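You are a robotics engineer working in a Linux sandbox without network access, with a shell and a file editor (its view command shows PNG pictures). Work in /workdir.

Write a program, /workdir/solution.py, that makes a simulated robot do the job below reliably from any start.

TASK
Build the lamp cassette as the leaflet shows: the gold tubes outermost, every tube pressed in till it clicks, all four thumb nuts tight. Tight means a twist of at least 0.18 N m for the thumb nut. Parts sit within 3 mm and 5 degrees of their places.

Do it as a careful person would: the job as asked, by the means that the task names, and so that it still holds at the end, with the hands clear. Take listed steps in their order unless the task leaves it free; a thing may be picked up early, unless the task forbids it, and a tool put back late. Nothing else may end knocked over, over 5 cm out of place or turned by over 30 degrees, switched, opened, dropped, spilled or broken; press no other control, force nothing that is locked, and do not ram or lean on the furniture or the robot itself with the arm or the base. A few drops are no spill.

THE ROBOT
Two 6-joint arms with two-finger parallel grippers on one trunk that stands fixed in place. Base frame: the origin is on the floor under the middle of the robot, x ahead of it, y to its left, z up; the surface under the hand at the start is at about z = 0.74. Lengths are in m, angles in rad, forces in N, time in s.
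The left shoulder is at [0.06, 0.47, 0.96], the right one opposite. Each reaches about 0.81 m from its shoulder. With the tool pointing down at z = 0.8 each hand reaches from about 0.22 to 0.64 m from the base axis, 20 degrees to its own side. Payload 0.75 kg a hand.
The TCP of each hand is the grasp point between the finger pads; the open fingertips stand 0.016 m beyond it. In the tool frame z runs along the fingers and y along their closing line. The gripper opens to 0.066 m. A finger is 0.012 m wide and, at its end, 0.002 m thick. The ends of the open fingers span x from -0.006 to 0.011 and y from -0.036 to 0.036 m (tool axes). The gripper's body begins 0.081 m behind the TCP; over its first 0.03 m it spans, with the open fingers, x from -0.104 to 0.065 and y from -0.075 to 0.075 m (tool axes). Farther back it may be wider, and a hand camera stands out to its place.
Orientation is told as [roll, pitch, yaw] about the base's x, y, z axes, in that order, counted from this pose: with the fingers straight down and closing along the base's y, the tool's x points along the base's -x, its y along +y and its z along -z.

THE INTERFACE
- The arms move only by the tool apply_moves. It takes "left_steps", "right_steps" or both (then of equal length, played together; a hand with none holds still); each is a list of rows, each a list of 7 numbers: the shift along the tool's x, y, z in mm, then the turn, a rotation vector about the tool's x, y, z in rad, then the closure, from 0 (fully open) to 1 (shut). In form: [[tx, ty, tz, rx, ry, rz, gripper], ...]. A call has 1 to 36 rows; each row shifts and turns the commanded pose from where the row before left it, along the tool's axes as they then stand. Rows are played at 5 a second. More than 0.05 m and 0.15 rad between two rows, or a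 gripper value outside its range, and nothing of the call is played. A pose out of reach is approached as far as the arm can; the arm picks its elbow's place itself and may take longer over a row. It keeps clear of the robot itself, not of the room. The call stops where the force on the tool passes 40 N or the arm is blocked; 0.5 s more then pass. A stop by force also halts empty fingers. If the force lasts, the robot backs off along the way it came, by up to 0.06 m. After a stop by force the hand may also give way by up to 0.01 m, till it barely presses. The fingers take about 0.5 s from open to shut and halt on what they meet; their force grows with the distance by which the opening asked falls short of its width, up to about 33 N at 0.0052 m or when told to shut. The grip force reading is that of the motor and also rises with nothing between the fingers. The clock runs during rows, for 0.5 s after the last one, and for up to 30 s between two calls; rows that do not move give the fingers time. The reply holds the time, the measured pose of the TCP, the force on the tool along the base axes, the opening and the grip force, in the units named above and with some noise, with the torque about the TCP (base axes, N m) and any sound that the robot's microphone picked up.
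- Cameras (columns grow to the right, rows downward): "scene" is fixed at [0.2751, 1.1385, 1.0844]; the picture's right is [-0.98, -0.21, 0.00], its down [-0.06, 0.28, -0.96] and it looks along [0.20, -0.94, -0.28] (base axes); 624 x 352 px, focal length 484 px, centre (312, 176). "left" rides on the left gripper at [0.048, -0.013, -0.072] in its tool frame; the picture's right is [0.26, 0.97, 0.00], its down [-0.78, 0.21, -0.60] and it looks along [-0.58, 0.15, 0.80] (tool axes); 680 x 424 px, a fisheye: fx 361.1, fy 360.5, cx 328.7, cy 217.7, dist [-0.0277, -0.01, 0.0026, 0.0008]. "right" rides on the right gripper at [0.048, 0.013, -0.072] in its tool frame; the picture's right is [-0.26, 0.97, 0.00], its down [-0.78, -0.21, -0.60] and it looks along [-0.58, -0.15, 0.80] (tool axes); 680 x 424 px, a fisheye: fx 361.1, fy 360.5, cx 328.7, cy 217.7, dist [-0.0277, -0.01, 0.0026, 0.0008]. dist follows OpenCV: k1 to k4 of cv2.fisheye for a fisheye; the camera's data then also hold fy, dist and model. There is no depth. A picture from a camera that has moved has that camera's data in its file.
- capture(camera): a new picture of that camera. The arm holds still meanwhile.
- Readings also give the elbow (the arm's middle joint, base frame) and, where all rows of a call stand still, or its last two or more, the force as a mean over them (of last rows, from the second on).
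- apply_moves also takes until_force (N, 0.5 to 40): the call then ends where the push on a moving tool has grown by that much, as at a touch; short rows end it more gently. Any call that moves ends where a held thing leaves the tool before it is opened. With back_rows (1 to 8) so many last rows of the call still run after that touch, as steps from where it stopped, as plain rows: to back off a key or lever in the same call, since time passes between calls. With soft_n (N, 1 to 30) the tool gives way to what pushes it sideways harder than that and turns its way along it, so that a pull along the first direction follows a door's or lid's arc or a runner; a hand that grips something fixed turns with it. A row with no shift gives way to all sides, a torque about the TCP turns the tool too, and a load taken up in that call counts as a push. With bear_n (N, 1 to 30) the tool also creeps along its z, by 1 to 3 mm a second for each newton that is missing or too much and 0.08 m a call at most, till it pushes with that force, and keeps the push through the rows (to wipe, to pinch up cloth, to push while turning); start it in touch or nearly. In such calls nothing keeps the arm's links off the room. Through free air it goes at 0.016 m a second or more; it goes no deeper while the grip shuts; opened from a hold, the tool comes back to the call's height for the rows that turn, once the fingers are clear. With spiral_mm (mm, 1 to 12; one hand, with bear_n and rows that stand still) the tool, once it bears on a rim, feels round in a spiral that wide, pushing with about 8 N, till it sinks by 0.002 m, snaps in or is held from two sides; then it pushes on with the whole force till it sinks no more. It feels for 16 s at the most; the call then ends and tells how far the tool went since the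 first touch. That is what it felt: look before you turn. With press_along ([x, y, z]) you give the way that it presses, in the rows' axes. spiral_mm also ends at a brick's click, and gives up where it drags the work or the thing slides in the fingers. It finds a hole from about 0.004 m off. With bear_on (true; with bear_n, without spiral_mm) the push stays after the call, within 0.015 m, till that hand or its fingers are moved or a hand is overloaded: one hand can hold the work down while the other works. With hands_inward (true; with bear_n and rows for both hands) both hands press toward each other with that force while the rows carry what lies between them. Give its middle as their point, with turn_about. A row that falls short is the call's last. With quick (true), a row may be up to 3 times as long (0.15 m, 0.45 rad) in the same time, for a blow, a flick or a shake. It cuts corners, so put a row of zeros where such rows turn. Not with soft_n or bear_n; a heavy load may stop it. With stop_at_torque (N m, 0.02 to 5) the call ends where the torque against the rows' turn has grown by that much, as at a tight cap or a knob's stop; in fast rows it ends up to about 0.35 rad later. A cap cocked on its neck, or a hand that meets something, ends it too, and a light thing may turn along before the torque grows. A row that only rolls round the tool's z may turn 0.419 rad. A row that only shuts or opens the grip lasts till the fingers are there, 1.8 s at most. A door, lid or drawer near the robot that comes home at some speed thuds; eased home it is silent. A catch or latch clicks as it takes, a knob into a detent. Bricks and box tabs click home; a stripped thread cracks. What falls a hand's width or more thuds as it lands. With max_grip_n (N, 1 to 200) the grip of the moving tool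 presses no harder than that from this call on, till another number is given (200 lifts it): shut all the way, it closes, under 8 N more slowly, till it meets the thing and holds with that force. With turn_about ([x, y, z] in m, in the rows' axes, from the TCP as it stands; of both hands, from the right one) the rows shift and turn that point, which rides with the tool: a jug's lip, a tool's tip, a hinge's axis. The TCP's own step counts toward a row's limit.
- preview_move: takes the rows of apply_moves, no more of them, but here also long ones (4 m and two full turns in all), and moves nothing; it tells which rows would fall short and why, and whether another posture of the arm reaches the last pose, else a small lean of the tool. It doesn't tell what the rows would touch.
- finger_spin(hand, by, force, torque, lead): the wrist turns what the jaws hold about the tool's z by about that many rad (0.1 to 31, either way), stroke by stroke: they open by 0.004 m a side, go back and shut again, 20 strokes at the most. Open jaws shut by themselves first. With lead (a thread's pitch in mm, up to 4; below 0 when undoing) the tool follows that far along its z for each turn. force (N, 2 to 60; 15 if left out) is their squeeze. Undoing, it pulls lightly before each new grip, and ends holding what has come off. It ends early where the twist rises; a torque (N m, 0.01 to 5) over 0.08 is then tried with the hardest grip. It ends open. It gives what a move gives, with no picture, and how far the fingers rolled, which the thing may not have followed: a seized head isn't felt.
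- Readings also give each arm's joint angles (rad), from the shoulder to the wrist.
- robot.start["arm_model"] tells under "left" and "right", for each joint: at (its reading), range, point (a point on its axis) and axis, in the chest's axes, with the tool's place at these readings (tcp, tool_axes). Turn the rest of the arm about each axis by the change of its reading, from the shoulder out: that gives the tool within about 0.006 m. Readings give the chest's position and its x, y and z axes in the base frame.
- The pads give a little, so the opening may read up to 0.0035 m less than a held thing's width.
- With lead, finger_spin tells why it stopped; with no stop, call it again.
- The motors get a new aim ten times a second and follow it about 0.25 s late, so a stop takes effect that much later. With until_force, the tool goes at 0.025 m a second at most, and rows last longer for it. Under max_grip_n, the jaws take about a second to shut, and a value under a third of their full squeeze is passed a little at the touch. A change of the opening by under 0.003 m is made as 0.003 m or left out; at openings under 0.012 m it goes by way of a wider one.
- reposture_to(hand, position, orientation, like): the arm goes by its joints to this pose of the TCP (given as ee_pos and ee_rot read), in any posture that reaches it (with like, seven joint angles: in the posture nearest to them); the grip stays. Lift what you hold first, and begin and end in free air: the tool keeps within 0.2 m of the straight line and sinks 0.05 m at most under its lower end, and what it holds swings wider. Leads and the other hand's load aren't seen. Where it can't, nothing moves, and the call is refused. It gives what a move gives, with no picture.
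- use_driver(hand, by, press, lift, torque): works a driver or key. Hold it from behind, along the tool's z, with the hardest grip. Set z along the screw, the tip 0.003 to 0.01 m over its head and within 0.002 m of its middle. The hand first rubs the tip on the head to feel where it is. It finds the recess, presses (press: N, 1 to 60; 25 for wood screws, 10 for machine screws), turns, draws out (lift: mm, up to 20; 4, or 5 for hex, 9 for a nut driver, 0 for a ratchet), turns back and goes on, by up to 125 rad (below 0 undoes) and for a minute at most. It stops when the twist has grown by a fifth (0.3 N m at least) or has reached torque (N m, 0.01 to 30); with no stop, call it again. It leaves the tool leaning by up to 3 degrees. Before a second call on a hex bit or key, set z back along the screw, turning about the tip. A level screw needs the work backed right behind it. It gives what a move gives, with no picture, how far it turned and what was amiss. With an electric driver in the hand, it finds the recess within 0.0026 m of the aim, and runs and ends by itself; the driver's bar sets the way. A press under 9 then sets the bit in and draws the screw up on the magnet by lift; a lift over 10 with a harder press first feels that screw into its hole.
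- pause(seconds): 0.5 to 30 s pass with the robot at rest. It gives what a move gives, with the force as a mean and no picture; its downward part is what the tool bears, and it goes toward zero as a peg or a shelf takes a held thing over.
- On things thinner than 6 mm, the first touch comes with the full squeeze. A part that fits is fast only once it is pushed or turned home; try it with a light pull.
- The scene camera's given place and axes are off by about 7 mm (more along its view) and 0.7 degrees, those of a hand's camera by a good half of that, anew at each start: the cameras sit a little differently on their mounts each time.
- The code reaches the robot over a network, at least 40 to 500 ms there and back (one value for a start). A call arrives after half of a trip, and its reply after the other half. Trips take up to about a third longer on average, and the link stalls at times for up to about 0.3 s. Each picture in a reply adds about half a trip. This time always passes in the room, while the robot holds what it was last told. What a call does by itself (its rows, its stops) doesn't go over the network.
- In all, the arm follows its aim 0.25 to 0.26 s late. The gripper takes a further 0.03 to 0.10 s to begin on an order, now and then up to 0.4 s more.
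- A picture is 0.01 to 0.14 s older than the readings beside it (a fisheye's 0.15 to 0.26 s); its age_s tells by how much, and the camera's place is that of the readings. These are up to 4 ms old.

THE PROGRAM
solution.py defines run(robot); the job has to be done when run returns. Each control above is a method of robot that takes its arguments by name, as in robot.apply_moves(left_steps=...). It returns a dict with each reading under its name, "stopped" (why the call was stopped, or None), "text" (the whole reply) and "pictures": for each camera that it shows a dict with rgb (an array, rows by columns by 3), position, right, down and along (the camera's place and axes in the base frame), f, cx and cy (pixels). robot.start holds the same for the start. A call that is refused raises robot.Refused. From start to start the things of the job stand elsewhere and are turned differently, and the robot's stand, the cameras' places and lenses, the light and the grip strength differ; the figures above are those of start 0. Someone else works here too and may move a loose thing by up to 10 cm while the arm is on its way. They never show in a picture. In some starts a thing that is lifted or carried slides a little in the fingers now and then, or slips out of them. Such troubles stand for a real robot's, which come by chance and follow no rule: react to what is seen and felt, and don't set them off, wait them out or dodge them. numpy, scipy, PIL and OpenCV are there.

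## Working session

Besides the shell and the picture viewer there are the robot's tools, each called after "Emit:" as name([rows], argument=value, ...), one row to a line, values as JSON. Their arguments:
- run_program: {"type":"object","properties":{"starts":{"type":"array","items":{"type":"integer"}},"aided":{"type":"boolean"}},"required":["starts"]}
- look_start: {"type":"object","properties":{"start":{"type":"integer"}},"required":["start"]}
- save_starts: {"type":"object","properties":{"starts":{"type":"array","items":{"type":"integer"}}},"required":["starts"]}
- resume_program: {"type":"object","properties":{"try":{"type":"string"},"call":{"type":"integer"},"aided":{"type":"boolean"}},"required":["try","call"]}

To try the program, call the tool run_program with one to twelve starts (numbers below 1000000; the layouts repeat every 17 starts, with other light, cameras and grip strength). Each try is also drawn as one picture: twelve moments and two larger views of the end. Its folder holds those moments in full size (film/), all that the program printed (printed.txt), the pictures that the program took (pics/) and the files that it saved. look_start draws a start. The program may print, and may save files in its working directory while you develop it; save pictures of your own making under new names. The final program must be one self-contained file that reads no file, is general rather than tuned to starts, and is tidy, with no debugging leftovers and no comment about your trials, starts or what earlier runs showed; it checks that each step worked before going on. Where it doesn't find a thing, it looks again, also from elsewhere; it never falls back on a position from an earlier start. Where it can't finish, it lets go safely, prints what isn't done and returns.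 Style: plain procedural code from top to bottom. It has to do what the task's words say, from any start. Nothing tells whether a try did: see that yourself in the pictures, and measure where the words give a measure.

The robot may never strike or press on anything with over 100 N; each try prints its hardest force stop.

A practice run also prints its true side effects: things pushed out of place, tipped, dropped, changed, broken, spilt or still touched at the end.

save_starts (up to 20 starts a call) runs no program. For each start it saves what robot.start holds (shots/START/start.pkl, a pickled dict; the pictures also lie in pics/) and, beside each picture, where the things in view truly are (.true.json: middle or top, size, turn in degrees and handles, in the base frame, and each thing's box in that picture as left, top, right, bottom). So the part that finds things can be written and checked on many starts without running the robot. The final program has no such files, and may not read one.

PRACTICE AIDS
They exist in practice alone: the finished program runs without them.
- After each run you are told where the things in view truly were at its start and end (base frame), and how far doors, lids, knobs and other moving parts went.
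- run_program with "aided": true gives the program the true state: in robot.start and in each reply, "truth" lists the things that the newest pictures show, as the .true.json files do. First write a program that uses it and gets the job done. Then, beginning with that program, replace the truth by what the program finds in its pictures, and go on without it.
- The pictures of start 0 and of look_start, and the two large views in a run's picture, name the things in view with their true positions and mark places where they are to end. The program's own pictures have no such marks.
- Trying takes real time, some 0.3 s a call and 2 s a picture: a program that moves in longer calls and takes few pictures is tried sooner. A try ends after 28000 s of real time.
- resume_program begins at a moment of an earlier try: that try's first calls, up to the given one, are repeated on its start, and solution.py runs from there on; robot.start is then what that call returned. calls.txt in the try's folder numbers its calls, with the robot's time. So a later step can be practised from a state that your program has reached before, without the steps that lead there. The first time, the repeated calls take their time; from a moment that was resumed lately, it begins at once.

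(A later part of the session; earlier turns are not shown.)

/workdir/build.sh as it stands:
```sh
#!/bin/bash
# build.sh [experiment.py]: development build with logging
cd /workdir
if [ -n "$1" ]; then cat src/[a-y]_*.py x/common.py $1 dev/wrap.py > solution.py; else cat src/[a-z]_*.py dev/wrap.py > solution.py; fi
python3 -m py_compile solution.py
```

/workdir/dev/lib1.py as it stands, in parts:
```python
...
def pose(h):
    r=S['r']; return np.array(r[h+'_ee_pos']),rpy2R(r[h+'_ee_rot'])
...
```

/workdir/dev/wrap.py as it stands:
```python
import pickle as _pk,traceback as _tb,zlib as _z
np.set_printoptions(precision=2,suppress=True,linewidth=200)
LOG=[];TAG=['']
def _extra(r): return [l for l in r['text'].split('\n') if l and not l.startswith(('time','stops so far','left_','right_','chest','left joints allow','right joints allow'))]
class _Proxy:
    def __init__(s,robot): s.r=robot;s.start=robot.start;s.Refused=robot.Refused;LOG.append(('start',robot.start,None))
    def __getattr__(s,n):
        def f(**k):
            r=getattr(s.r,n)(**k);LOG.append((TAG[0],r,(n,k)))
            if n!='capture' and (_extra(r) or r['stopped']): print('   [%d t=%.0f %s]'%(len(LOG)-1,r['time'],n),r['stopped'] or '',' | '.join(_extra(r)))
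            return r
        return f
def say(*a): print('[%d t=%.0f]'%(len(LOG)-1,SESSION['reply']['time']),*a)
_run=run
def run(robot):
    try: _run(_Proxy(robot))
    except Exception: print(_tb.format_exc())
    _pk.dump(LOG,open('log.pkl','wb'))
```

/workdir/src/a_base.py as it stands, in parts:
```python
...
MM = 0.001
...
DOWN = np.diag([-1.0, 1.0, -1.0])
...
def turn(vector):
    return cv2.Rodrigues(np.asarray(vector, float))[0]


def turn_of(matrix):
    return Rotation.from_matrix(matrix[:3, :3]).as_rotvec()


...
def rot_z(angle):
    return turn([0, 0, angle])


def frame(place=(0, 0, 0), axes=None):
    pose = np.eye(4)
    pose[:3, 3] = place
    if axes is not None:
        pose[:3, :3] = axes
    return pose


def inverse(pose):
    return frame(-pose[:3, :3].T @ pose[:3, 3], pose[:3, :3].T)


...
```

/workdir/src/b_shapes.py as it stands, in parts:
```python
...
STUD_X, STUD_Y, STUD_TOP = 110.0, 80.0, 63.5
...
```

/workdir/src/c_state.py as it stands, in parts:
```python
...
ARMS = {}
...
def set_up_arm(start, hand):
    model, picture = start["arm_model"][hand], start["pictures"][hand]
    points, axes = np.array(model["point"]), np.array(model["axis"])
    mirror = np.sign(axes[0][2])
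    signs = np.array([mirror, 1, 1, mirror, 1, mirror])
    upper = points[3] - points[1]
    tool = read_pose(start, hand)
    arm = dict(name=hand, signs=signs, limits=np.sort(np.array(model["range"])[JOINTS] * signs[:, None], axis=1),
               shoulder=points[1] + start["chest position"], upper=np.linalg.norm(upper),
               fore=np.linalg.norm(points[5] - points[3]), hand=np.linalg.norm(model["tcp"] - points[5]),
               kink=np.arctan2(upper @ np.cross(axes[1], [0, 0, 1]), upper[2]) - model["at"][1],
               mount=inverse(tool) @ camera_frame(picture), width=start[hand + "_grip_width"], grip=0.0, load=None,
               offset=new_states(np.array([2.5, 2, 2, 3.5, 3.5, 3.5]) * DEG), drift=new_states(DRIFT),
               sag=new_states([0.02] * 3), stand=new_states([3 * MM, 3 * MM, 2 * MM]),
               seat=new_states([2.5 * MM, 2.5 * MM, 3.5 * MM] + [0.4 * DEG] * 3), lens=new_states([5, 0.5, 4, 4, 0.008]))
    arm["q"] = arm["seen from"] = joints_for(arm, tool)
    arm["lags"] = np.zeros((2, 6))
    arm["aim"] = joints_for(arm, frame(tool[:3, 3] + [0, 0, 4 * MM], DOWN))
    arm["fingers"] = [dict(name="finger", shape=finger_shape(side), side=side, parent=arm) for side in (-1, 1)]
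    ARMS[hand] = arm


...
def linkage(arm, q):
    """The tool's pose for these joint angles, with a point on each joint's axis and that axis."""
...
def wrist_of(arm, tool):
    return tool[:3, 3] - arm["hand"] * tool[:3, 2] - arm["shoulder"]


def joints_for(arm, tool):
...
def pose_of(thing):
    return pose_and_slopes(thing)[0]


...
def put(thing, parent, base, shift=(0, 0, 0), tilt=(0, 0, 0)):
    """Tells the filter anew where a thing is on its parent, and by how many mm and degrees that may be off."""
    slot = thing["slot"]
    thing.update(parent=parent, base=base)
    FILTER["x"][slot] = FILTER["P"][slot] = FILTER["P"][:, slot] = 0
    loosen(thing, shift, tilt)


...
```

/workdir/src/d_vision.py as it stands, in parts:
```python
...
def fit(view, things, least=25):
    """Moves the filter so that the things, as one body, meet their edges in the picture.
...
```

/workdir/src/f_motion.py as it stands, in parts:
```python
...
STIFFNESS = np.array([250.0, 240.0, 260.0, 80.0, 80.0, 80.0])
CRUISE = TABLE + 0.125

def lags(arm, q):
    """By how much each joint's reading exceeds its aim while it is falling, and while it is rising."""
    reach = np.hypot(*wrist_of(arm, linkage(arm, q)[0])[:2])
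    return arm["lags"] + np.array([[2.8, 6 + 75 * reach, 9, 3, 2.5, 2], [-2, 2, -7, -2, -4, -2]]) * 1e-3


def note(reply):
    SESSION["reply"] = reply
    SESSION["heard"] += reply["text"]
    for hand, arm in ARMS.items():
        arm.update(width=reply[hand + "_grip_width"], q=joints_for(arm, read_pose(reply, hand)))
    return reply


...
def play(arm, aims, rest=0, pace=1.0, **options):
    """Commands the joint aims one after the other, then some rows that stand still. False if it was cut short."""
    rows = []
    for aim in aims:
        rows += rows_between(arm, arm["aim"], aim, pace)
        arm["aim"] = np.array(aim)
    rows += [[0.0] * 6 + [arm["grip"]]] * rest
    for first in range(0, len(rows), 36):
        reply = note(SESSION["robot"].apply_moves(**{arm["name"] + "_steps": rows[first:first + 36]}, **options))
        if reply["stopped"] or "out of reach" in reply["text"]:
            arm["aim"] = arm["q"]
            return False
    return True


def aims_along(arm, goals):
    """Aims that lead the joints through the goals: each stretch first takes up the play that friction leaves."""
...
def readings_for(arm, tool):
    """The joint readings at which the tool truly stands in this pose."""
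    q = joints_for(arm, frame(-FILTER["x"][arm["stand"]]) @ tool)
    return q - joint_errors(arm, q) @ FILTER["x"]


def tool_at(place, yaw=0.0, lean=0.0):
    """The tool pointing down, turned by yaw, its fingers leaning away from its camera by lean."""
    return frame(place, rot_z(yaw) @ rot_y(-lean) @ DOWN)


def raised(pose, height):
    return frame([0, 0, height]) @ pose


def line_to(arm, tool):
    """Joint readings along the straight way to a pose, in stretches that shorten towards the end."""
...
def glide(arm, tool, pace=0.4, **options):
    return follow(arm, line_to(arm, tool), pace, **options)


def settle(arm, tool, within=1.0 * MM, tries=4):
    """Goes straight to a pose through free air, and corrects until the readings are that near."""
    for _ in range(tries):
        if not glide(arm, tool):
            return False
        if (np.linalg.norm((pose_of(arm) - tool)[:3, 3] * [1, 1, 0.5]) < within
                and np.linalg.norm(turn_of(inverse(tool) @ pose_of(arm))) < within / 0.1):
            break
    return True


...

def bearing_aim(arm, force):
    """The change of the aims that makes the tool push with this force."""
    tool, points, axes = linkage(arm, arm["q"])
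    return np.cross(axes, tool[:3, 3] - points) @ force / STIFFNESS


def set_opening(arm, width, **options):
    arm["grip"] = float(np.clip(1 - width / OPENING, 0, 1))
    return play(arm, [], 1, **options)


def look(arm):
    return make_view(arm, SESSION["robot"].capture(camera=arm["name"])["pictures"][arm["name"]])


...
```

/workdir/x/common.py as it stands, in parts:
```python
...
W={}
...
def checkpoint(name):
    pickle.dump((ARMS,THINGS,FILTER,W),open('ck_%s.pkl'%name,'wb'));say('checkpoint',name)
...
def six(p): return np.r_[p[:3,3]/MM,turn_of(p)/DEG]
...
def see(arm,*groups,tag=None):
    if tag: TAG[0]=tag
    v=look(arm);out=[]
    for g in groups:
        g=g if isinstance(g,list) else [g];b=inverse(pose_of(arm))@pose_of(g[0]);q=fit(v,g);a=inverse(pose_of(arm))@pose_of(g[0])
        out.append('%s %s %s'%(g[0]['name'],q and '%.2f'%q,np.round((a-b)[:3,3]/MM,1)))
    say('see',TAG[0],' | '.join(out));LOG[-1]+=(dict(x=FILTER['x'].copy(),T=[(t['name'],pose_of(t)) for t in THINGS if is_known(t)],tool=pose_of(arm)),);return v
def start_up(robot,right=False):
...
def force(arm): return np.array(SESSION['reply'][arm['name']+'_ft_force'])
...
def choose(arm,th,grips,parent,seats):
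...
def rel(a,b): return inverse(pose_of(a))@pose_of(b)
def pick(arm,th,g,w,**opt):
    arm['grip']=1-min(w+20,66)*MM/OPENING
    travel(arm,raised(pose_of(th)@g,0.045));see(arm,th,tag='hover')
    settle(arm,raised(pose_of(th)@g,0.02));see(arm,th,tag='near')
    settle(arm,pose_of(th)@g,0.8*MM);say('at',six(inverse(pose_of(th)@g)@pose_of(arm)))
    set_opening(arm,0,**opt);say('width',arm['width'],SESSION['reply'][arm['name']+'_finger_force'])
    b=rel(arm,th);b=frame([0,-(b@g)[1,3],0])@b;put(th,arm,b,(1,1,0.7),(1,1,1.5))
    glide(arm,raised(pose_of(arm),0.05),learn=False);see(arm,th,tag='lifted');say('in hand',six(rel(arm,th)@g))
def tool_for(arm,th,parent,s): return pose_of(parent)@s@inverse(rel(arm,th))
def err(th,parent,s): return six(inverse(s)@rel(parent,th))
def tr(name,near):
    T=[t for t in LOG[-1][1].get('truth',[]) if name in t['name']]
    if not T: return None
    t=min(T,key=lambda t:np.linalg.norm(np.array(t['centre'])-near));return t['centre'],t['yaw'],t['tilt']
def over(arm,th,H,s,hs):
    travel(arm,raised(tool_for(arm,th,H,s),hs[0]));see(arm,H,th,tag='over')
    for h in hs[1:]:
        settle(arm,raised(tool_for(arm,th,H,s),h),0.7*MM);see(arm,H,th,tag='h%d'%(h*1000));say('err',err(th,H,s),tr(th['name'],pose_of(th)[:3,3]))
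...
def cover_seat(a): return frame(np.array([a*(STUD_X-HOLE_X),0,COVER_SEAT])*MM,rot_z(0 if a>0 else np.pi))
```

Emit:
resume_program(try="012_start16", call=67, aided=true)

```text
start 16: the program ran to its end; ended at 104 s after 7 calls; force stops 1, the hardest at 40 N; side effects: none; picture: runs/016_start16/film.png
truly, at the start (base frame, m): cassette housing middle [0.399, 0.074, 0.771], turned -1.0 degrees; wire guard middle [0.446, -0.159, 0.753], turned -83.0 degrees; end cover middle [0.454, 0.577, 0.75], turned 7.0 degrees; end cover middle [0.43, -0.389, 0.75], turned -128.0 degrees; gold quartz tube middle [0.379, 0.324, 0.761], turned -96.0 degrees; ruby quartz tube middle [0.345, 0.327, 0.761], turned -96.0 degrees; ruby quartz tube middle [0.413, 0.321, 0.761], turned -96.0 degrees; ruby quartz tube middle [0.514, 0.311, 0.761], turned -96.0 degrees; ruby quartz tube middle [0.447, 0.318, 0.761], turned -96.0 degrees; gold quartz tube middle [0.481, 0.314, 0.761], turned -96.0 degrees; thumb nut middle [0.266, 0.442, 0.749], turned -104.0 degrees; thumb nut middle [0.376, 0.578, 0.749], turned -103.0 degrees; thumb nut middle [0.267, 0.494, 0.749], turned 154.0 degrees; thumb nut middle [0.247, 0.254, 0.749], turned 47.0 degrees; lamp cradle middle [0.431, 0.319, 0.749], turned -96.0 degrees; cassette leaflet middle [0.697, 0.222, 0.873], turned -87.0 degrees
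truly, at the end (base frame, m): cassette housing middle [0.399, 0.074, 0.771], turned -1.0 degrees; wire guard middle [0.401, 0.077, 0.792], turned -1.0 degrees; end cover middle [0.498, 0.073, 0.798], turned -1.0 degrees; end cover middle [0.43, -0.389, 0.75], turned -128.0 degrees; gold quartz tube middle [0.379, 0.324, 0.761], turned -96.0 degrees; ruby quartz tube middle [0.345, 0.327, 0.761], turned -96.0 degrees; ruby quartz tube middle [0.413, 0.321, 0.761], turned -96.0 degrees; ruby quartz tube middle [0.514, 0.311, 0.761], turned -96.0 degrees; ruby quartz tube middle [0.447, 0.318, 0.761], turned -96.0 degrees; gold quartz tube middle [0.481, 0.314, 0.761], turned -96.0 degrees; thumb nut middle [0.266, 0.442, 0.749], turned -104.0 degrees; thumb nut middle [0.376, 0.578, 0.749], turned -103.0 degrees; thumb nut middle [0.267, 0.494, 0.749], turned 154.0 degrees; thumb nut middle [0.247, 0.254, 0.749], turned 47.0 degrees; cassette leaflet middle [0.697, 0.222, 0.873], turned -87.0 degrees; lamp cradle middle [0.431, 0.319, 0.749], turned -96.0 degrees
[3 t=93] see touch housing 0.56 [ 0.2 -0.1 -0.1] | cover 0.79 [-0. -0.  0.]
[3 t=93] err [-0.91  0.14 16.51 -0.17 -0.17  0.08] [ 3.7 -4.1  3. ] ([0.498, 0.072, 0.813], -1.0, 0)
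   [4 t=102 apply_moves] stopped in row 3 (left hand): the force on the tool passed its limit at 40 N (the readings are from after the stop); the commanded pose is now the measured one the left tool went since the first touch: [0.0004, 0.0012, -0.0003] | stopped in row 3 (left hand): the force on the tool passed its limit at 40 N (the readings are from after the stop); the commanded pose is now the measured one
[5 t=102] see spiral housing 0.48 [-0.1 -1.8  1.7] | cover 0.80 [ 0.1 -0.3 -0.3]
[5 t=102] err [ 0.22  1.91  3.67  1.1  -0.19  0.25] [ 18.5 -13.5   6.6] ([0.498, 0.073, 0.798], -1.0, 2)
[7 t=104] see open housing 0.61 [ 0.1 -0.1 -0.1]
[7 t=104] [ 2.6 -1.7  1.3] ([0.498, 0.073, 0.798], -1.0, 2)
```

```bash
cd /workdir && python3 - <<'E'
s=open('src/f_motion.py').read()
a=s.index('def settle');b=s.index('def bearing_aim')
s=s[:a]+'''def moved_aim(arm, goal, turning):
    """The aim that the present one becomes if the tool's reading is to go on to the goal, with the same lags."""
    command, now, then = (linkage(arm, q)[0] for q in (arm["aim"], arm["q"], goal))
    spin = turn_of(then @ inverse(now))
    spin *= np.abs(spin) > turning
    return joints_for(arm, frame(command[:3, 3] + (then - now)[:3, 3], turn(spin) @ command[:3, :3]))


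def arrive(arm, tool, before=()):
    """Comes down to a pose, always with the same short run-up, so that friction leaves each joint the same lag.
    The arm carries out small turns only coarsely, so after such an arrival they are left out."""
    goal = readings_for(arm, tool)
    if arm["arrived"] and not before and np.abs(goal - arm["q"]).max() < 0.15:
        aim = moved_aim(arm, goal, 0.0065)
    else:
        aim = goal - np.where(RUN_UP < 0, *lags(arm, goal))
    aims = aims_along(arm, list(before) + [goal - RUN_UP])[0]
    arm["arrived"] = play(arm, aims + [aim - share * RUN_UP for share in (1, 0.4, 0.1, 0)], 1, 0.8)
    if arm["arrived"]:
        left_over = arm["q"] - aim - np.where(RUN_UP < 0, *lags(arm, goal))
        arm["lags"] += np.where([RUN_UP < 0, RUN_UP > 0], 0.5, 0.3) * left_over
    return arm["arrived"]


def miss(arm, tool):
    """How far the tool is from a pose: sideways, with some weight for height and turn."""
    here = pose_of(arm)
    return np.linalg.norm(np.r_[(here - tool)[:3, 3] * [1, 1, 0.4], 0.04 * turn_of(inverse(tool) @ here)])


def settle(arm, tool, within=0.7 * MM):
    for _ in range(4):
        if miss(arm, tool) < within:
            break
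        if not arrive(arm, tool):
            return False
    return True


def travel(arm, tool):
    """Goes up to a safe height, across, and down to a pose."""
    here = pose_of(arm)
    goals = line_to(arm, raised(here, CRUISE - here[2, 3])) if here[2, 3] < CRUISE - 0.01 else []
    return arrive(arm, tool, goals + [readings_for(arm, raised(tool, max(CRUISE - tool[2, 3], 0.02)))])


def lower(arm, depth, shift=(0, 0)):
    """Goes on straight down from an arrival."""
    goal = readings_for(arm, frame([*shift, -depth]) @ pose_of(arm))
    aims = np.linspace(arm["aim"], moved_aim(arm, goal, 1), 2 + int(abs(depth) / (4 * MM)))
    arm["arrived"] = play(arm, aims[1:], 1)
    return arm["arrived"]


'''+s[b:]
s=s.replace('''CRUISE = ''','''RUN_UP = np.array([6, 12, 14, -12, -26, 10]) * 1e-3
CRUISE = ''')
s=s.replace('''    rows = []
    for aim in aims:
''','''    rows = []
    arm["arrived"] &= len(aims) == 0
    for aim in aims:
''')
s=s.replace('''    if arm["arrived"] and not before and''','''    if arm["arrived"] and not before and''')
open('src/f_motion.py','w').write(s)
s=open('src/c_state.py').read()
s=s.replace('''    arm["lags"] = np.zeros((2, 6))
''','''    arm.update(lags=np.zeros((2, 6)), arrived=False)
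''').replace('''arm["aim"] = joints_for(arm, frame(tool[:3, 3] + [0, 0, 4 * MM], DOWN))''','''arm["aim"] = arm["q"]''')
open('src/c_state.py','w').write(s)
E
cat > x/servo.py <<'E'
def run(robot):
    start_up(robot);L=ARMS['left'];H=W['housing'];rng=np.random.default_rng(1);h=pose_of(H)[:3,3];E=[]
    for trial in range(14):
        T=tool_at(h+[0,0.03,0.085]+rng.uniform(-1,1,3)*[0.07,0.05,0.005],rng.uniform(-1.5,0.5),rng.uniform(0,0.15));T=inverse(pose_of(H))@T
        travel(L,raised(pose_of(H)@T,0.02));fit(look(L),[H]);e=[]
        for k in range(3):
            arrive(L,pose_of(H)@T);fit(look(L),[H]);d=rel(H,L);e.append(np.r_[(d-T)[:3,3]/MM,turn_of(d@inverse(T))*1e3])
        lower(L,0.006);fit(look(L),[H]);d=rel(H,L);e.append(np.r_[(d-raised(T,-0.006))[:3,3]/MM,turn_of(d@inverse(T))*1e3])
        E.append(e);print('span %.3f'%np.linalg.norm(wrist_of(L,pose_of(L))),*[np.round(x[:3],1) for x in e],np.round(e[2][3:]))
    print(np.sqrt((np.array(E)**2).mean(0)));print(L['lags']*1e3)
E
./build.sh x/servo.py
```

```text
(no output)
```

Emit:
run_program(starts=[16], aided=true)

```text
start 16: the program ran to its end; ended at 199 s after 147 calls; force stops 0; side effects: none; picture: runs/017_start16/film.png
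truly, at the start (base frame, m): cassette housing middle [0.399, 0.074, 0.771], turned -1.0 degrees; wire guard middle [0.446, -0.159, 0.753], turned -83.0 degrees; end cover middle [0.454, 0.577, 0.75], turned 7.0 degrees; end cover middle [0.43, -0.389, 0.75], turned -128.0 degrees; gold quartz tube middle [0.379, 0.324, 0.761], turned -96.0 degrees; ruby quartz tube middle [0.345, 0.327, 0.761], turned -96.0 degrees; ruby quartz tube middle [0.413, 0.321, 0.761], turned -96.0 degrees; ruby quartz tube middle [0.514, 0.311, 0.761], turned -96.0 degrees; ruby quartz tube middle [0.447, 0.318, 0.761], turned -96.0 degrees; gold quartz tube middle [0.481, 0.314, 0.761], turned -96.0 degrees; thumb nut middle [0.266, 0.442, 0.749], turned -104.0 degrees; thumb nut middle [0.376, 0.578, 0.749], turned -103.0 degrees; thumb nut middle [0.267, 0.494, 0.749], turned 154.0 degrees; thumb nut middle [0.247, 0.254, 0.749], turned 47.0 degrees; lamp cradle middle [0.431, 0.319, 0.749], turned -96.0 degrees; cassette leaflet middle [0.697, 0.222, 0.873], turned -87.0 degrees
truly, at the end (base frame, m): cassette housing middle [0.399, 0.074, 0.771], turned -1.0 degrees; wire guard middle [0.446, -0.159, 0.753], turned -83.0 degrees; end cover middle [0.454, 0.577, 0.75], turned 7.0 degrees; end cover middle [0.43, -0.389, 0.75], turned -128.0 degrees; gold quartz tube middle [0.379, 0.324, 0.761], turned -96.0 degrees; ruby quartz tube middle [0.345, 0.327, 0.761], turned -96.0 degrees; ruby quartz tube middle [0.413, 0.321, 0.761], turned -96.0 degrees; ruby quartz tube middle [0.514, 0.311, 0.761], turned -96.0 degrees; ruby quartz tube middle [0.447, 0.318, 0.761], turned -96.0 degrees; gold quartz tube middle [0.481, 0.314, 0.761], turned -96.0 degrees; thumb nut middle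 [0.266, 0.442, 0.749], turned -104.0 degrees; thumb nut middle [0.376, 0.578, 0.749], turned -103.0 degrees; thumb nut middle [0.267, 0.494, 0.749], turned 154.0 degrees; thumb nut middle [0.247, 0.254, 0.749], turned 47.0 degrees; lamp cradle middle [0.431, 0.319, 0.749], turned -96.0 degrees; cassette leaflet middle [0.697, 0.222, 0.873], turned -87.0 degrees
[3 t=8] see  housing 0.90 [ -0.  -17.    1.6] | cradle 0.88 [-1.2  3.4  0.1] | cover None [0. 0. 0.] | nut 0.89 [-2.8  4.9 -0.5] | nut 0.82 [-3.   1.7 -0.7] | nut 0.77 [-0.4  3.1 -0.1] | nut 0.89 [1.5 1.  0.2]
[5 t=10] see  housing 0.90 [ 0.7 -3.1 -1.4] | cradle 0.92 [ 0.4  0.1 -1.1] | cover None [0. 0. 0.] | nut 0.86 [ 0.4 -0.7  0.2] | nut None [0. 0. 0.] | nut 0.82 [ 0.5 -0.5  0.2] | nut 0.88 [ 0.4  0.2 -0.1]
[7 t=12] see  housing 0.91 [-0.6 -3.4 -2.3] | cradle 0.93 [1.3 1.8 0.5] | cover 0.90 [-0.9  0.5  0.1] | nut 0.83 [-0.3  0.8  0. ] | nut 0.87 [-0.  -0.4  0.1] | nut 0.81 [-0.4  0.1 -0.1] | nut 0.86 [0.1 0.1 0.2]
[7 t=12] off [-0.93 -0.33  0.04  1.84  1.42 -1.77] sag [ 0.26  0.01 -0.01] stand [ 0.57 -0.71  0.13] seat [0.34 2.02 6.77] [-0.53  0.34  0.13] lens [ 5.11  0.76 -2.16 -1.28 -1.15]
span 0.467 [ 0.3 -0.2 -1. ] [ 1.  -0.2 -0.9] [-0.5  0.5 -0.8] [-0.1  0.1  0.5] [3. 2. 2.]
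span 0.471 [ 0.5  0.1 -0.1] [-0.5  0.3 -1.6] [0.6 0.2 0.8] [ 1.2 -0.2  1.2] [ 9. -2. -1.]
span 0.516 [ 1.1 -0.2  0.8] [-1.1  0.3 -1.7] [ 0.6 -0.5  0.6] [ 0.8 -0.5  1. ] [-6. -4. -0.]
span 0.516 [ 1.  -0.5  0.6] [ 0.3 -0.2 -0.4] [-0.6  0.2  0.5] [-0.4  0.1  0.1] [ 5. -3. -1.]
span 0.533 [ 0.4  0.  -1. ] [ 0.3  0.3 -2. ] [-0.3 -0.2  0.5] [ 0.1 -0.7  2.7] [1. 1. 3.]
span 0.493 [ 0.7 -0.5  0.7] [-0.5 -0.4 -0.6] [ 0.5 -0.4  0.3] [0.3 0.3 0.1] [-6.  2.  6.]
span 0.520 [-0.4 -0.4 -0.5] [-0.2  0.9 -1.2] [-0.5  0.4 -0.5] [ 0.1 -0.6  1.4] [-1. -3. -4.]
span 0.574 [-0.3  0.3 -3.6] [-1.4  1.7  0.4] [-0.4 -0.  -0.6] [ 0.4 -0.2  0.9] [-2.  3. -7.]
span 0.465 [ 0.1  0.4 -1.4] [-0.3  0.1 -0. ] [ 0.4 -0.5  1.3] [ 0.4 -0.5  1.7] [-7. -6. -2.]
span 0.479 [ 0.1 -0.7 -0.9] [ 0.3  0.5 -0.2] [0.3 0.3 0.1] [ 0.6 -0.   0.5] [-1. -3. -1.]
span 0.495 [ 0.2  0.5 -0.2] [ 0.2 -0.2 -0.1] [-0.3  0.1 -0.4] [ 0.1 -0.6  1. ] [-1.  2. -0.]
span 0.431 [ 0.5 -0.4  0.9] [-0.2  0.1  0.1] [ 0.4 -0.1  0.2] [-0.   0.4 -0.7] [-4.  1.  2.]
span 0.504 [ 0.1 -0.1  0.9] [ 0.2 -0.1 -0.7] [-0.3  0.3 -0.5] [-0.3 -0.1  0.4] [-0.  5.  2.]
span 0.489 [ 0.  -0.4 -0.1] [-0.7  0.2 -1.2] [ 0.3 -0.1  1. ] [ 0.4 -0.4  0.9] [-2.  4. -1.]
[[0.52 0.38 1.22 3.81 4.26 2.58]
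 [0.62 0.58 1.01 3.8  2.9  3.06]
 [0.45 0.3  0.64 4.23 3.2  3.08]
 [0.48 0.39 1.15 4.86 3.86 3.19]]
[[ -1.96 -10.1    1.42   9.25   3.93  -4.46]
 [ -1.53  -8.78   0.54   4.4    0.    -9.21]]
```

```bash
cd /workdir && python3 - <<'E'
s=open('src/f_motion.py').read()
s=s.replace('''def moved_aim(arm, goal, turning):''','''def moved_aim(arm, goal, turning, doubt=0.0):''')
s=s.replace('''    spin *= np.abs(spin) > turning
    return joints_for(arm, frame(command[:3, 3] + (then - now)[:3, 3], turn(spin) @ command[:3, :3]))''','''    spin *= np.abs(spin) > turning
    shift = (then - now)[:3, 3]
    shift -= np.clip(0.4 * shift, -doubt, doubt)
    return joints_for(arm, frame(command[:3, 3] + shift, turn(spin) @ command[:3, :3]))''')
s=s.replace('moved_aim(arm, goal, 0.0065)','moved_aim(arm, goal, 0.0065, 0.35 * MM)')
open('src/f_motion.py','w').write(s)
s=open('x/common.py').read()
s+='''
def align(arm,th,H,s,h,groups,within=0.5*MM,n=5):
    for k in range(n):
        arrive(arm,raised(tool_for(arm,th,H,s),h));see(arm,*groups,tag='gate');m=miss(arm,raised(tool_for(arm,th,H,s),h));say('err',err(th,H,s),'miss %.2f'%(m/MM))
        if m<within: break
def resync(arm): arm['aim']=arm['q'];arm['arrived']=False
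'''
open('x/common.py','w').write(s)
E
cat > x/nut1.py <<'E'
def run(robot):
    start_up(robot);L=ARMS['left'];R=ARMS['right'];H=W['housing']
    C=W['covers'][0]
    g,w,s=choose(L,C,[((8,0,19.5),y,16 if y%180 else 52,0 if y%180 else 3) for y in (0,90,180,270)],H,[cover_seat(1)])
    pick(L,C,g,w);over(L,C,H,s,(0.05,));align(L,C,H,s,0.020,(H,C));W['s']=s;checkpoint('cover')
    for d in (0.007,0.016):
        lower(L,d);see(L,H,C,tag='low');say('err',err(C,H,s),force(L),tr('cover',pose_of(C)[:3,3]))
    checkpoint('coverdown')
    set_opening(L,0.036);put(C,H,s,(1,1,0.5),(0.5,0.5,0.5));glide(L,raised(pose_of(L),0.05));see(L,H,C,tag='end');say('err',err(C,H,s),tr('cover',pose_of(C)[:3,3]))
    N=min(W['nuts'],key=lambda t:pose_of(t)[1,3]);N['base'][:3,:3]=np.eye(3)
    g=tool_at([0,0,20*MM]);pick(L,N,g,25.4)
    s=frame(np.array([STUD_X,STUD_Y,STUD_TOP])*MM,rot_z(-0.6));W.update(N=N,s=s)
    over(L,N,H,s,(0.04,0.015));align(L,N,H,s,0.003,(H,C,N));checkpoint('nut')
    for d in (0.004,0.004):
        lower(L,d);see(L,H,C,N,tag='low');say('err',err(N,H,s),force(L),tr('nut',pose_of(N)[:3,3]))
    checkpoint('nutdown')
    for k in range(3):
        note(robot.finger_spin(hand='left',by=6.3,lead=0.8));resync(L);put(N,H,s,(1,1,5),(2,2,0));see(L,H,C,N,tag='spin');say('err',err(N,H,s),'tool',six(inverse(pose_of(H)@s)@pose_of(L))[:3],L['q'],L['width'],force(L),tr('nut',pose_of(N)[:3,3]))
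E
./build.sh x/nut1.py
```

```text
(no output)
```

Emit:
run_program(starts=[16], aided=true)

```text
start 16: the program ran to its end; ended at 194 s after 75 calls; force stops 0; side effects: cover nut is still touched; picture: runs/018_start16/film.png
truly, at the start (base frame, m): cassette housing middle [0.399, 0.074, 0.771], turned -1.0 degrees; wire guard middle [0.446, -0.159, 0.753], turned -83.0 degrees; end cover middle [0.454, 0.577, 0.75], turned 7.0 degrees; end cover middle [0.43, -0.389, 0.75], turned -128.0 degrees; gold quartz tube middle [0.379, 0.324, 0.761], turned -96.0 degrees; ruby quartz tube middle [0.345, 0.327, 0.761], turned -96.0 degrees; ruby quartz tube middle [0.413, 0.321, 0.761], turned -96.0 degrees; ruby quartz tube middle [0.514, 0.311, 0.761], turned -96.0 degrees; ruby quartz tube middle [0.447, 0.318, 0.761], turned -96.0 degrees; gold quartz tube middle [0.481, 0.314, 0.761], turned -96.0 degrees; thumb nut middle [0.266, 0.442, 0.749], turned -104.0 degrees; thumb nut middle [0.376, 0.578, 0.749], turned -103.0 degrees; thumb nut middle [0.267, 0.494, 0.749], turned 154.0 degrees; thumb nut middle [0.247, 0.254, 0.749], turned 47.0 degrees; lamp cradle middle [0.431, 0.319, 0.749], turned -96.0 degrees; cassette leaflet middle [0.697, 0.222, 0.873], turned -87.0 degrees
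truly, at the end (base frame, m): cassette housing middle [0.399, 0.074, 0.771], turned -1.0 degrees; wire guard middle [0.446, -0.159, 0.753], turned -83.0 degrees; end cover middle [0.461, 0.063, 0.787], turned 19.0 degrees; end cover middle [0.43, -0.389, 0.75], turned -128.0 degrees; gold quartz tube middle [0.379, 0.324, 0.761], turned -96.0 degrees; ruby quartz tube middle [0.345, 0.327, 0.761], turned -96.0 degrees; ruby quartz tube middle [0.413, 0.321, 0.761], turned -96.0 degrees; ruby quartz tube middle [0.514, 0.311, 0.761], turned -96.0 degrees; ruby quartz tube middle [0.447, 0.318, 0.761], turned -96.0 degrees; gold quartz tube middle [0.481, 0.314, 0.761], turned -96.0 degrees; thumb nut middle [0.266, 0.442, 0.749], turned -104.0 degrees; thumb nut middle [0.376, 0.578, 0.749], turned -103.0 degrees; thumb nut middle [0.267, 0.494, 0.749], turned 154.0 degrees; thumb nut middle [0.51, 0.152, 0.802], turned -152.0 degrees; cassette leaflet middle [0.697, 0.222, 0.873], turned -87.0 degrees; lamp cradle middle [0.431, 0.319, 0.749], turned -96.0 degrees
.10 [ 0.1 -0.1 -0. ] | nut 0.67 [ 0. -0.  0.]
[57 t=94] err [ 0.06 -0.58  6.89  0.06  0.23  0.16] miss 1.69
[59 t=97] see gate housing 0.61 [-0.  -0.3 -0.1] | cover 0.09 [ 0. -0. -0.] | nut 0.68 [0. 0. 0.]
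[59 t=97] err [ 0.85  0.36  4.69  0.06  0.17 -0.1 ] miss 1.20
[61 t=99] see gate housing 0.57 [-0.   0.1  0.1] | cover 0.10 [ 0.2 -0.1 -0.1] | nut 0.73 [ 0.  0. -0.]
[61 t=99] err [-1.12 -0.52  1.11 -0.06  0.3   0.09] miss 1.38
[63 t=102] see gate housing 0.59 [-0.3  0.2 -0. ] | cover 0.09 [ 0. -0. -0.] | nut 0.68 [0. 0. 0.]
[63 t=102] err [-0.36  0.4   3.49 -0.15  0.41  0.25] miss 0.64
[65 t=104] see gate housing 0.60 [ 0.  -0.1  0.1] | cover 0.09 [-0.1  0.1  0.1] | nut 0.71 [0. 0. 0.]
[65 t=104] err [ 1.49  0.1   3.44  0.24 -0.16  0.31] miss 1.47
[65 t=104] checkpoint nut
[67 t=106] see low housing 0.63 [ 0.3 -0.1  0. ] | cover 0.08 [-0.1  0.1  0. ] | nut 0.75 [ 0.  0. -0.]
[67 t=106] err [ 0.98  0.4   0.33  0.25 -0.27  0.32] [ 5.1 -2.9  5.9] ([0.511, 0.151, 0.811], 12.0, 2)
[69 t=107] see low housing 0.60 [-0.1 -0.  -0.1] | cover 0.09 [-0.  0. -0.] | nut 0.75 [0. 0. 0.]
[69 t=107] err [ 0.65  0.5  -0.28  0.25 -0.2   0.36] [-5.7  3.3 10.1] ([0.511, 0.151, 0.811], 12.0, 2)
[69 t=107] checkpoint nutdown
   [70 t=137 finger_spin] the arm has no room for the strokes fingers rolled: 2.705 | strokes: 5 | stopped: the arm has no room for the strokes
[71 t=137] see spin housing 0.61 [-4.7 -0.3 -1.3] | cover 0.05 [0.2 0.5 0.1] | nut 0.50 [-0.6 -1.3  8.2]
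[71 t=137] err [-0.2   1.17 -8.08 -0.17 -0.81 -0.  ] tool [ 0.38  1.22 10.54] [-0.6   0.81  1.12 -0.03  1.15  3.06] 0.0251 [-5.6  4.4 -0.5] ([0.51, 0.152, 0.802], -147.0, 0)
   [72 t=162 finger_spin] the arm has no room for the strokes fingers rolled: 0.052 | strokes: 3 | stopped: the arm has no room for the strokes
[73 t=162] see spin housing 0.58 [-0.3  0.2  0.1] | cover 0.04 [ 0.   0.1 -0.2] | nut 0.52 [-0.6 -0.9  8.3]
[73 t=162] err [-0.18  1.07 -8.13  0.24 -0.66 -0.  ] tool [-0.9   0.72  7.57] [-0.61  0.81  1.14 -0.01  1.13  3.06] 0.0251 [-7.   6.5  0.3] ([0.51, 0.152, 0.802], -147.0, 0)
   [74 t=194 finger_spin] the arm has no room for the strokes fingers rolled: 0.052 | strokes: 3 | stopped: the arm has no room for the strokes
[75 t=194] see spin housing 0.62 [-1.8  0.   1.5] | cover 0.03 [-0.  -0.   0.5] | nut 0.70 [ 0.4 -1.   6.1]
[75 t=194] err [-0.09  1.05 -6.02  0.13 -0.22  0.  ] tool [-0.95  0.1   9.04] [-0.62  0.81  1.15 -0.01  1.12  2.31] 0.0254 [11.5 -8.8  0.7] ([0.51, 0.152, 0.802], -152.0, 0)
```

```bash
cd /workdir && ls && wc -l src/*.py x/*.py dev/*.py && cat build.sh && cat src/a_base.py src/b_shapes.py
```

```text
__pycache__
build.sh
d
dev
lay.py
pics
runs
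shots
solution.py
src
start0
v
x
    64 src/a_base.py
   125 src/b_shapes.py
   179 src/c_state.py
   215 src/d_vision.py
   183 src/f_motion.py
   104 x/common.py
     9 x/cover2.py
     8 x/guard1.py
    15 x/noise.py
    18 x/nut1.py
    10 x/servo.py
     8 x/survey.py
    26 x/tube1.py
    29 dev/ba0.py
    26 dev/ba1.py
    28 dev/ba2.py
    54 dev/ba3.py
    14 dev/ba4.py
    46 dev/ba5.py
    27 dev/cam.py
    28 dev/core.py
    18 dev/crop.py
    55 dev/dims.py
    16 dev/em.py
     7 dev/ex.py
    15 dev/f1.py
    21 dev/f2.py
   150 dev/fit.py
    12 dev/g1.py
    21 dev/g2.py
    29 dev/g3.py
    20 dev/g4.py
    14 dev/g5.py
    56 dev/k2.py
    35 dev/kin.py
    41 dev/lib0.py
    92 dev/lib1.py
    41 dev/mk.py
    10 dev/n1.py
    25 dev/n2.py
    18 dev/plot.py
    14 dev/sheet.py
    15 dev/t1.py
    17 dev/t2.py
    23 dev/t3.py
    20 dev/t4.py
    18 dev/wrap.py
  2019 total
#!/bin/bash
# build.sh [experiment.py]: development build with logging
cd /workdir
if [ -n "$1" ]; then cat src/[a-y]_*.py x/common.py $1 dev/wrap.py > solution.py; else cat src/[a-z]_*.py dev/wrap.py > solution.py; fi
python3 -m py_compile solution.py
"""Builds the lamp cassette: six tubes, the wire guard, two end covers and four thumb nuts.

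The parts are known as small solid models. Their edges are fitted to the hand cameras' pictures, and one
Kalman filter keeps the poses of the parts together with the errors of both arms and their cameras.
"""
import cv2
import numpy as np
from scipy.spatial.transform import Rotation

MM = 0.001
DEG = np.pi / 180
TABLE = 0.74
HANDS = ("left", "right")
DOWN = np.diag([-1.0, 1.0, -1.0])


# ---------------------------------------------------------------- geometry

def turn(vector):
    return cv2.Rodrigues(np.asarray(vector, float))[0]


def turn_of(matrix):
    return Rotation.from_matrix(matrix[:3, :3]).as_rotvec()


def rot_y(angle):
    return turn([0, angle, 0])


def rot_z(angle):
    return turn([0, 0, angle])


def frame(place=(0, 0, 0), axes=None):
    pose = np.eye(4)
    pose[:3, 3] = place
    if axes is not None:
        pose[:3, :3] = axes
    return pose


def inverse(pose):
    return frame(-pose[:3, :3].T @ pose[:3, 3], pose[:3, :3].T)


def carry(pose, points):
    return np.asarray(points, float) @ pose[:3, :3].T + pose[:3, 3]


def unit(vectors):
    return vectors / (np.linalg.norm(vectors, axis=-1, keepdims=True) + 1e-12)


def heading(pose):
    return np.arctan2(pose[1, 0], pose[0, 0])


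def twists(pose):
    """World twists (velocity at the origin, spin) of small shifts and turns along a pose's own axes."""
    axes = pose[:3, :3]
    return np.block([[axes, np.cross(pose[:3, 3], axes.T).T], [np.zeros((3, 3)), axes]])


# ---------------------------------------------------------------- models of the parts (mm)

COLOURS = dict(table=(86, 108, 123), grey=(84, 85, 87), rail=(140, 134, 122), mirror=(175, 173, 170),
               brass=(122, 92, 40), steel=(186, 187, 189), wood=(110, 84, 54), white=(208, 202, 188),
               ruby=(138, 42, 37), gold=(130, 88, 16), yellow=(185, 140, 27), black=(48, 48, 48),
               hole=(68, 66, 60), finger=(28, 28, 28))
METALS = ("brass", "steel", "gold")
PITCH = 34.0
TUBE_IN_CRADLE = 20.7
TUBE_IN_CLIPS = 28.2
GUARD_SEAT = 38.9
COVER_SEAT = 46.1
PLATE = 1.5
STUD_X, STUD_Y, STUD_TOP = 110.0, 80.0, 63.5
HOLE_X = 12.1
FINGERTIP = 15.0


def solid(bottom, top, colour, smooth=False):
    """A convex body between two polygons; the edges along a smooth one show only as its outline."""
    bottom, top = np.array(bottom, float) * MM, np.array(top, float) * MM
    corners = np.vstack([bottom, top])
    centre = corners.mean(0)
    count = len(bottom)
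    end = np.cross(bottom[1] - bottom[0], bottom[2] - bottom[1])
    normals = unit(np.vstack([np.cross(np.roll(bottom, -1, 0) - bottom, top - bottom), end, end]))
    anchors = np.vstack([bottom, bottom[0], top[0]])
    normals *= np.sign(((anchors - centre) * normals).sum(1))[:, None]
    edges = []
    for i in range(count):
        j = (i + 1) % count
        edges += [(bottom[i], bottom[j], normals[i], normals[count], False),
                  (top[i], top[j], normals[i], normals[count + 1], False),
                  (bottom[i], top[i], normals[i - 1], normals[i], smooth)]
    return dict(normals=normals, levels=(anchors * normals).sum(1), edges=edges, colour=colour, centre=centre,
                corners=corners, radius=np.linalg.norm(corners - centre, axis=1).max())


def rectangle(x0, x1, y0, y1, z):
    return [(x0, y0, z), (x1, y0, z), (x1, y1, z), (x0, y1, z)]


def box(x0, x1, y0, y1, z0, z1, colour):
    return solid(rectangle(x0, x1, y0, y1, z0), rectangle(x0, x1, y0, y1, z1), colour)


def rod(start, end, radius, colour, sides=16):
    across = np.linalg.svd([np.subtract(end, start)])[2][1:]
    angles = np.arange(sides) * 2 * np.pi / sides
    ring = np.c_[np.cos(angles), np.sin(angles)] @ across * radius * (1 + 3.3 / sides ** 2)
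    return solid(ring + start, ring + end, colour, smooth=True)


def shape(solids):
    """Solids with points along their edges: place, way, the two faces, smooth, solid's number, length."""
    rows = []
    for number, body in enumerate(solids):
        for start, end, face_a, face_b, smooth in body["edges"]:
            length = np.linalg.norm(end - start)
            count = int(np.ceil(length / (1.5 * MM)))
            rest = np.r_[(end - start) / length, face_a, face_b, smooth, number, length / count]
            rows.append(np.c_[start + np.outer((np.arange(count) + 0.5) / count, end - start), np.tile(rest, (count, 1))])
    rows = np.vstack(rows)
    return dict(solids=solids, point=rows[:, :3], way=rows[:, 3:6], faces=(rows[:, 6:9], rows[:, 9:12]),
                smooth=rows[:, 12] > 0, number=rows[:, 13].astype(int), length=rows[:, 14],
                lot=np.arange(len(rows)) * 0.618034 % 1, centres=np.array([b["centre"] for b in solids]),
                radii=np.array([b["radius"] for b in solids]), low=rows[:, :3].min(0), high=rows[:, :3].max(0))


def housing_shape():
    solids = [box(-97, 97, -109, 109, 0, 7, "mirror")]
    for a in (-1, 1):
        solids += [box(a * 97, a * 125, -117.2, 117.2, 0, COVER_SEAT, "grey"),
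                   box(-97, 97, a * 109, a * 117.2, 0, GUARD_SEAT, "grey"),
                   box(-68, 68, a * 114, a * 117.2, GUARD_SEAT, 47.2, "grey"),
                   box(a * 74, a * 97, -109, 109, 7, 19.8, "rail")]
        for b in (-1, 1):
            solids += [box(a * 79.5, a * 97, b * 109, b * 117.2, GUARD_SEAT, 44.3, "grey"),
                       rod((a * STUD_X, b * STUD_Y, COVER_SEAT), (a * STUD_X, b * STUD_Y, STUD_TOP), 2.4, "steel", 12)]
            for y in (np.arange(6) - 2.5) * PITCH:
                solids.append(box(a * 78.9, a * 91.4, y + b * 8.8, y + b * 11.4, 19.8, 31, "brass"))
    return shape(solids)


def cradle_shape():
    solids = [box(-96.5, 96.5, -104, 104, 0, 8, "wood")]
    for a in (-1, 1):
        for y in (np.arange(7) - 3) * PITCH:
            solids.append(box(a * 75, a * 92.2, max(y - 8.9, -104), min(y + 8.9, 104), 8, 19.2, "wood"))
    return shape(solids)


def tube_shape(colour):
    caps = [rod((a * 73, 0, 0), (a * 95, 0, 0), 7.9, "white") for a in (-1, 1)]
    return shape([rod((-73, 0, 0), (73, 0, 0), 5.7, colour)] + caps)


def guard_shape():
    solids = [box(-68.4, 68.4, -5.7, 5.7, 2.5, 3, "steel"), box(-19.3, 19.3, -5.5, 5.5, 3, 25, "black")]
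    for a in (-1, 1):
        solids += [box(a * 68.4, a * 78.1, -112, 112, 2.5, 3, "steel"),
                   box(-68.4, 68.4, a * 104.3, a * 112, 2.5, 3, "steel")]
    for x in (np.arange(7) - 3) * 17.0:
        solids.append(rod((x, -104.3, 2), (x, 104.3, 2), 1.0, "steel", 8))
    return shape(solids)


def cover_shape():
    holes = [rod((HOLE_X, a * STUD_Y, PLATE - 0.1), (HOLE_X, a * STUD_Y, PLATE + 0.05), 2.9, "hole") for a in (-1, 1)]
    return shape([box(-27.1, 27.1, -111.7, 111.7, 0, PLATE, "yellow"), box(0, 16, -26, 26, PLATE, 20, "yellow")] + holes)


def nut_shape():
    return shape([rod((0, 0, 7.5), (0, 0, 18), 12.7, "black", 24), rod((0, 0, 0), (0, 0, 7.5), 7, "black"),
                  rod((0, 0, 17.9), (0, 0, 18.05), 4.5, "brass"), rod((0, 0, 17.9), (0, 0, 18.1), 2.7, "finger")])


def finger_shape(side):
    """A finger with its pad at y = 0: the tapering end, and a hull round the rest."""
    sections = [(-4.4, 5.6, 0, 1.1, FINGERTIP), (-14.1, 12.3, 2.8, 13.9, -15), (-23, 18.5, 5.3, 25.5, -42),
                (-30, 27, 6.2, 34, -52), (-30, 27, 8.8, 36, -80)]
    rings = [rectangle(x0, x1, side * y0, side * y1, z) for x0, x1, y0, y1, z in sections]
    return shape([solid(lower, upper, "finger") for lower, upper in zip(rings, rings[1:])])
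```

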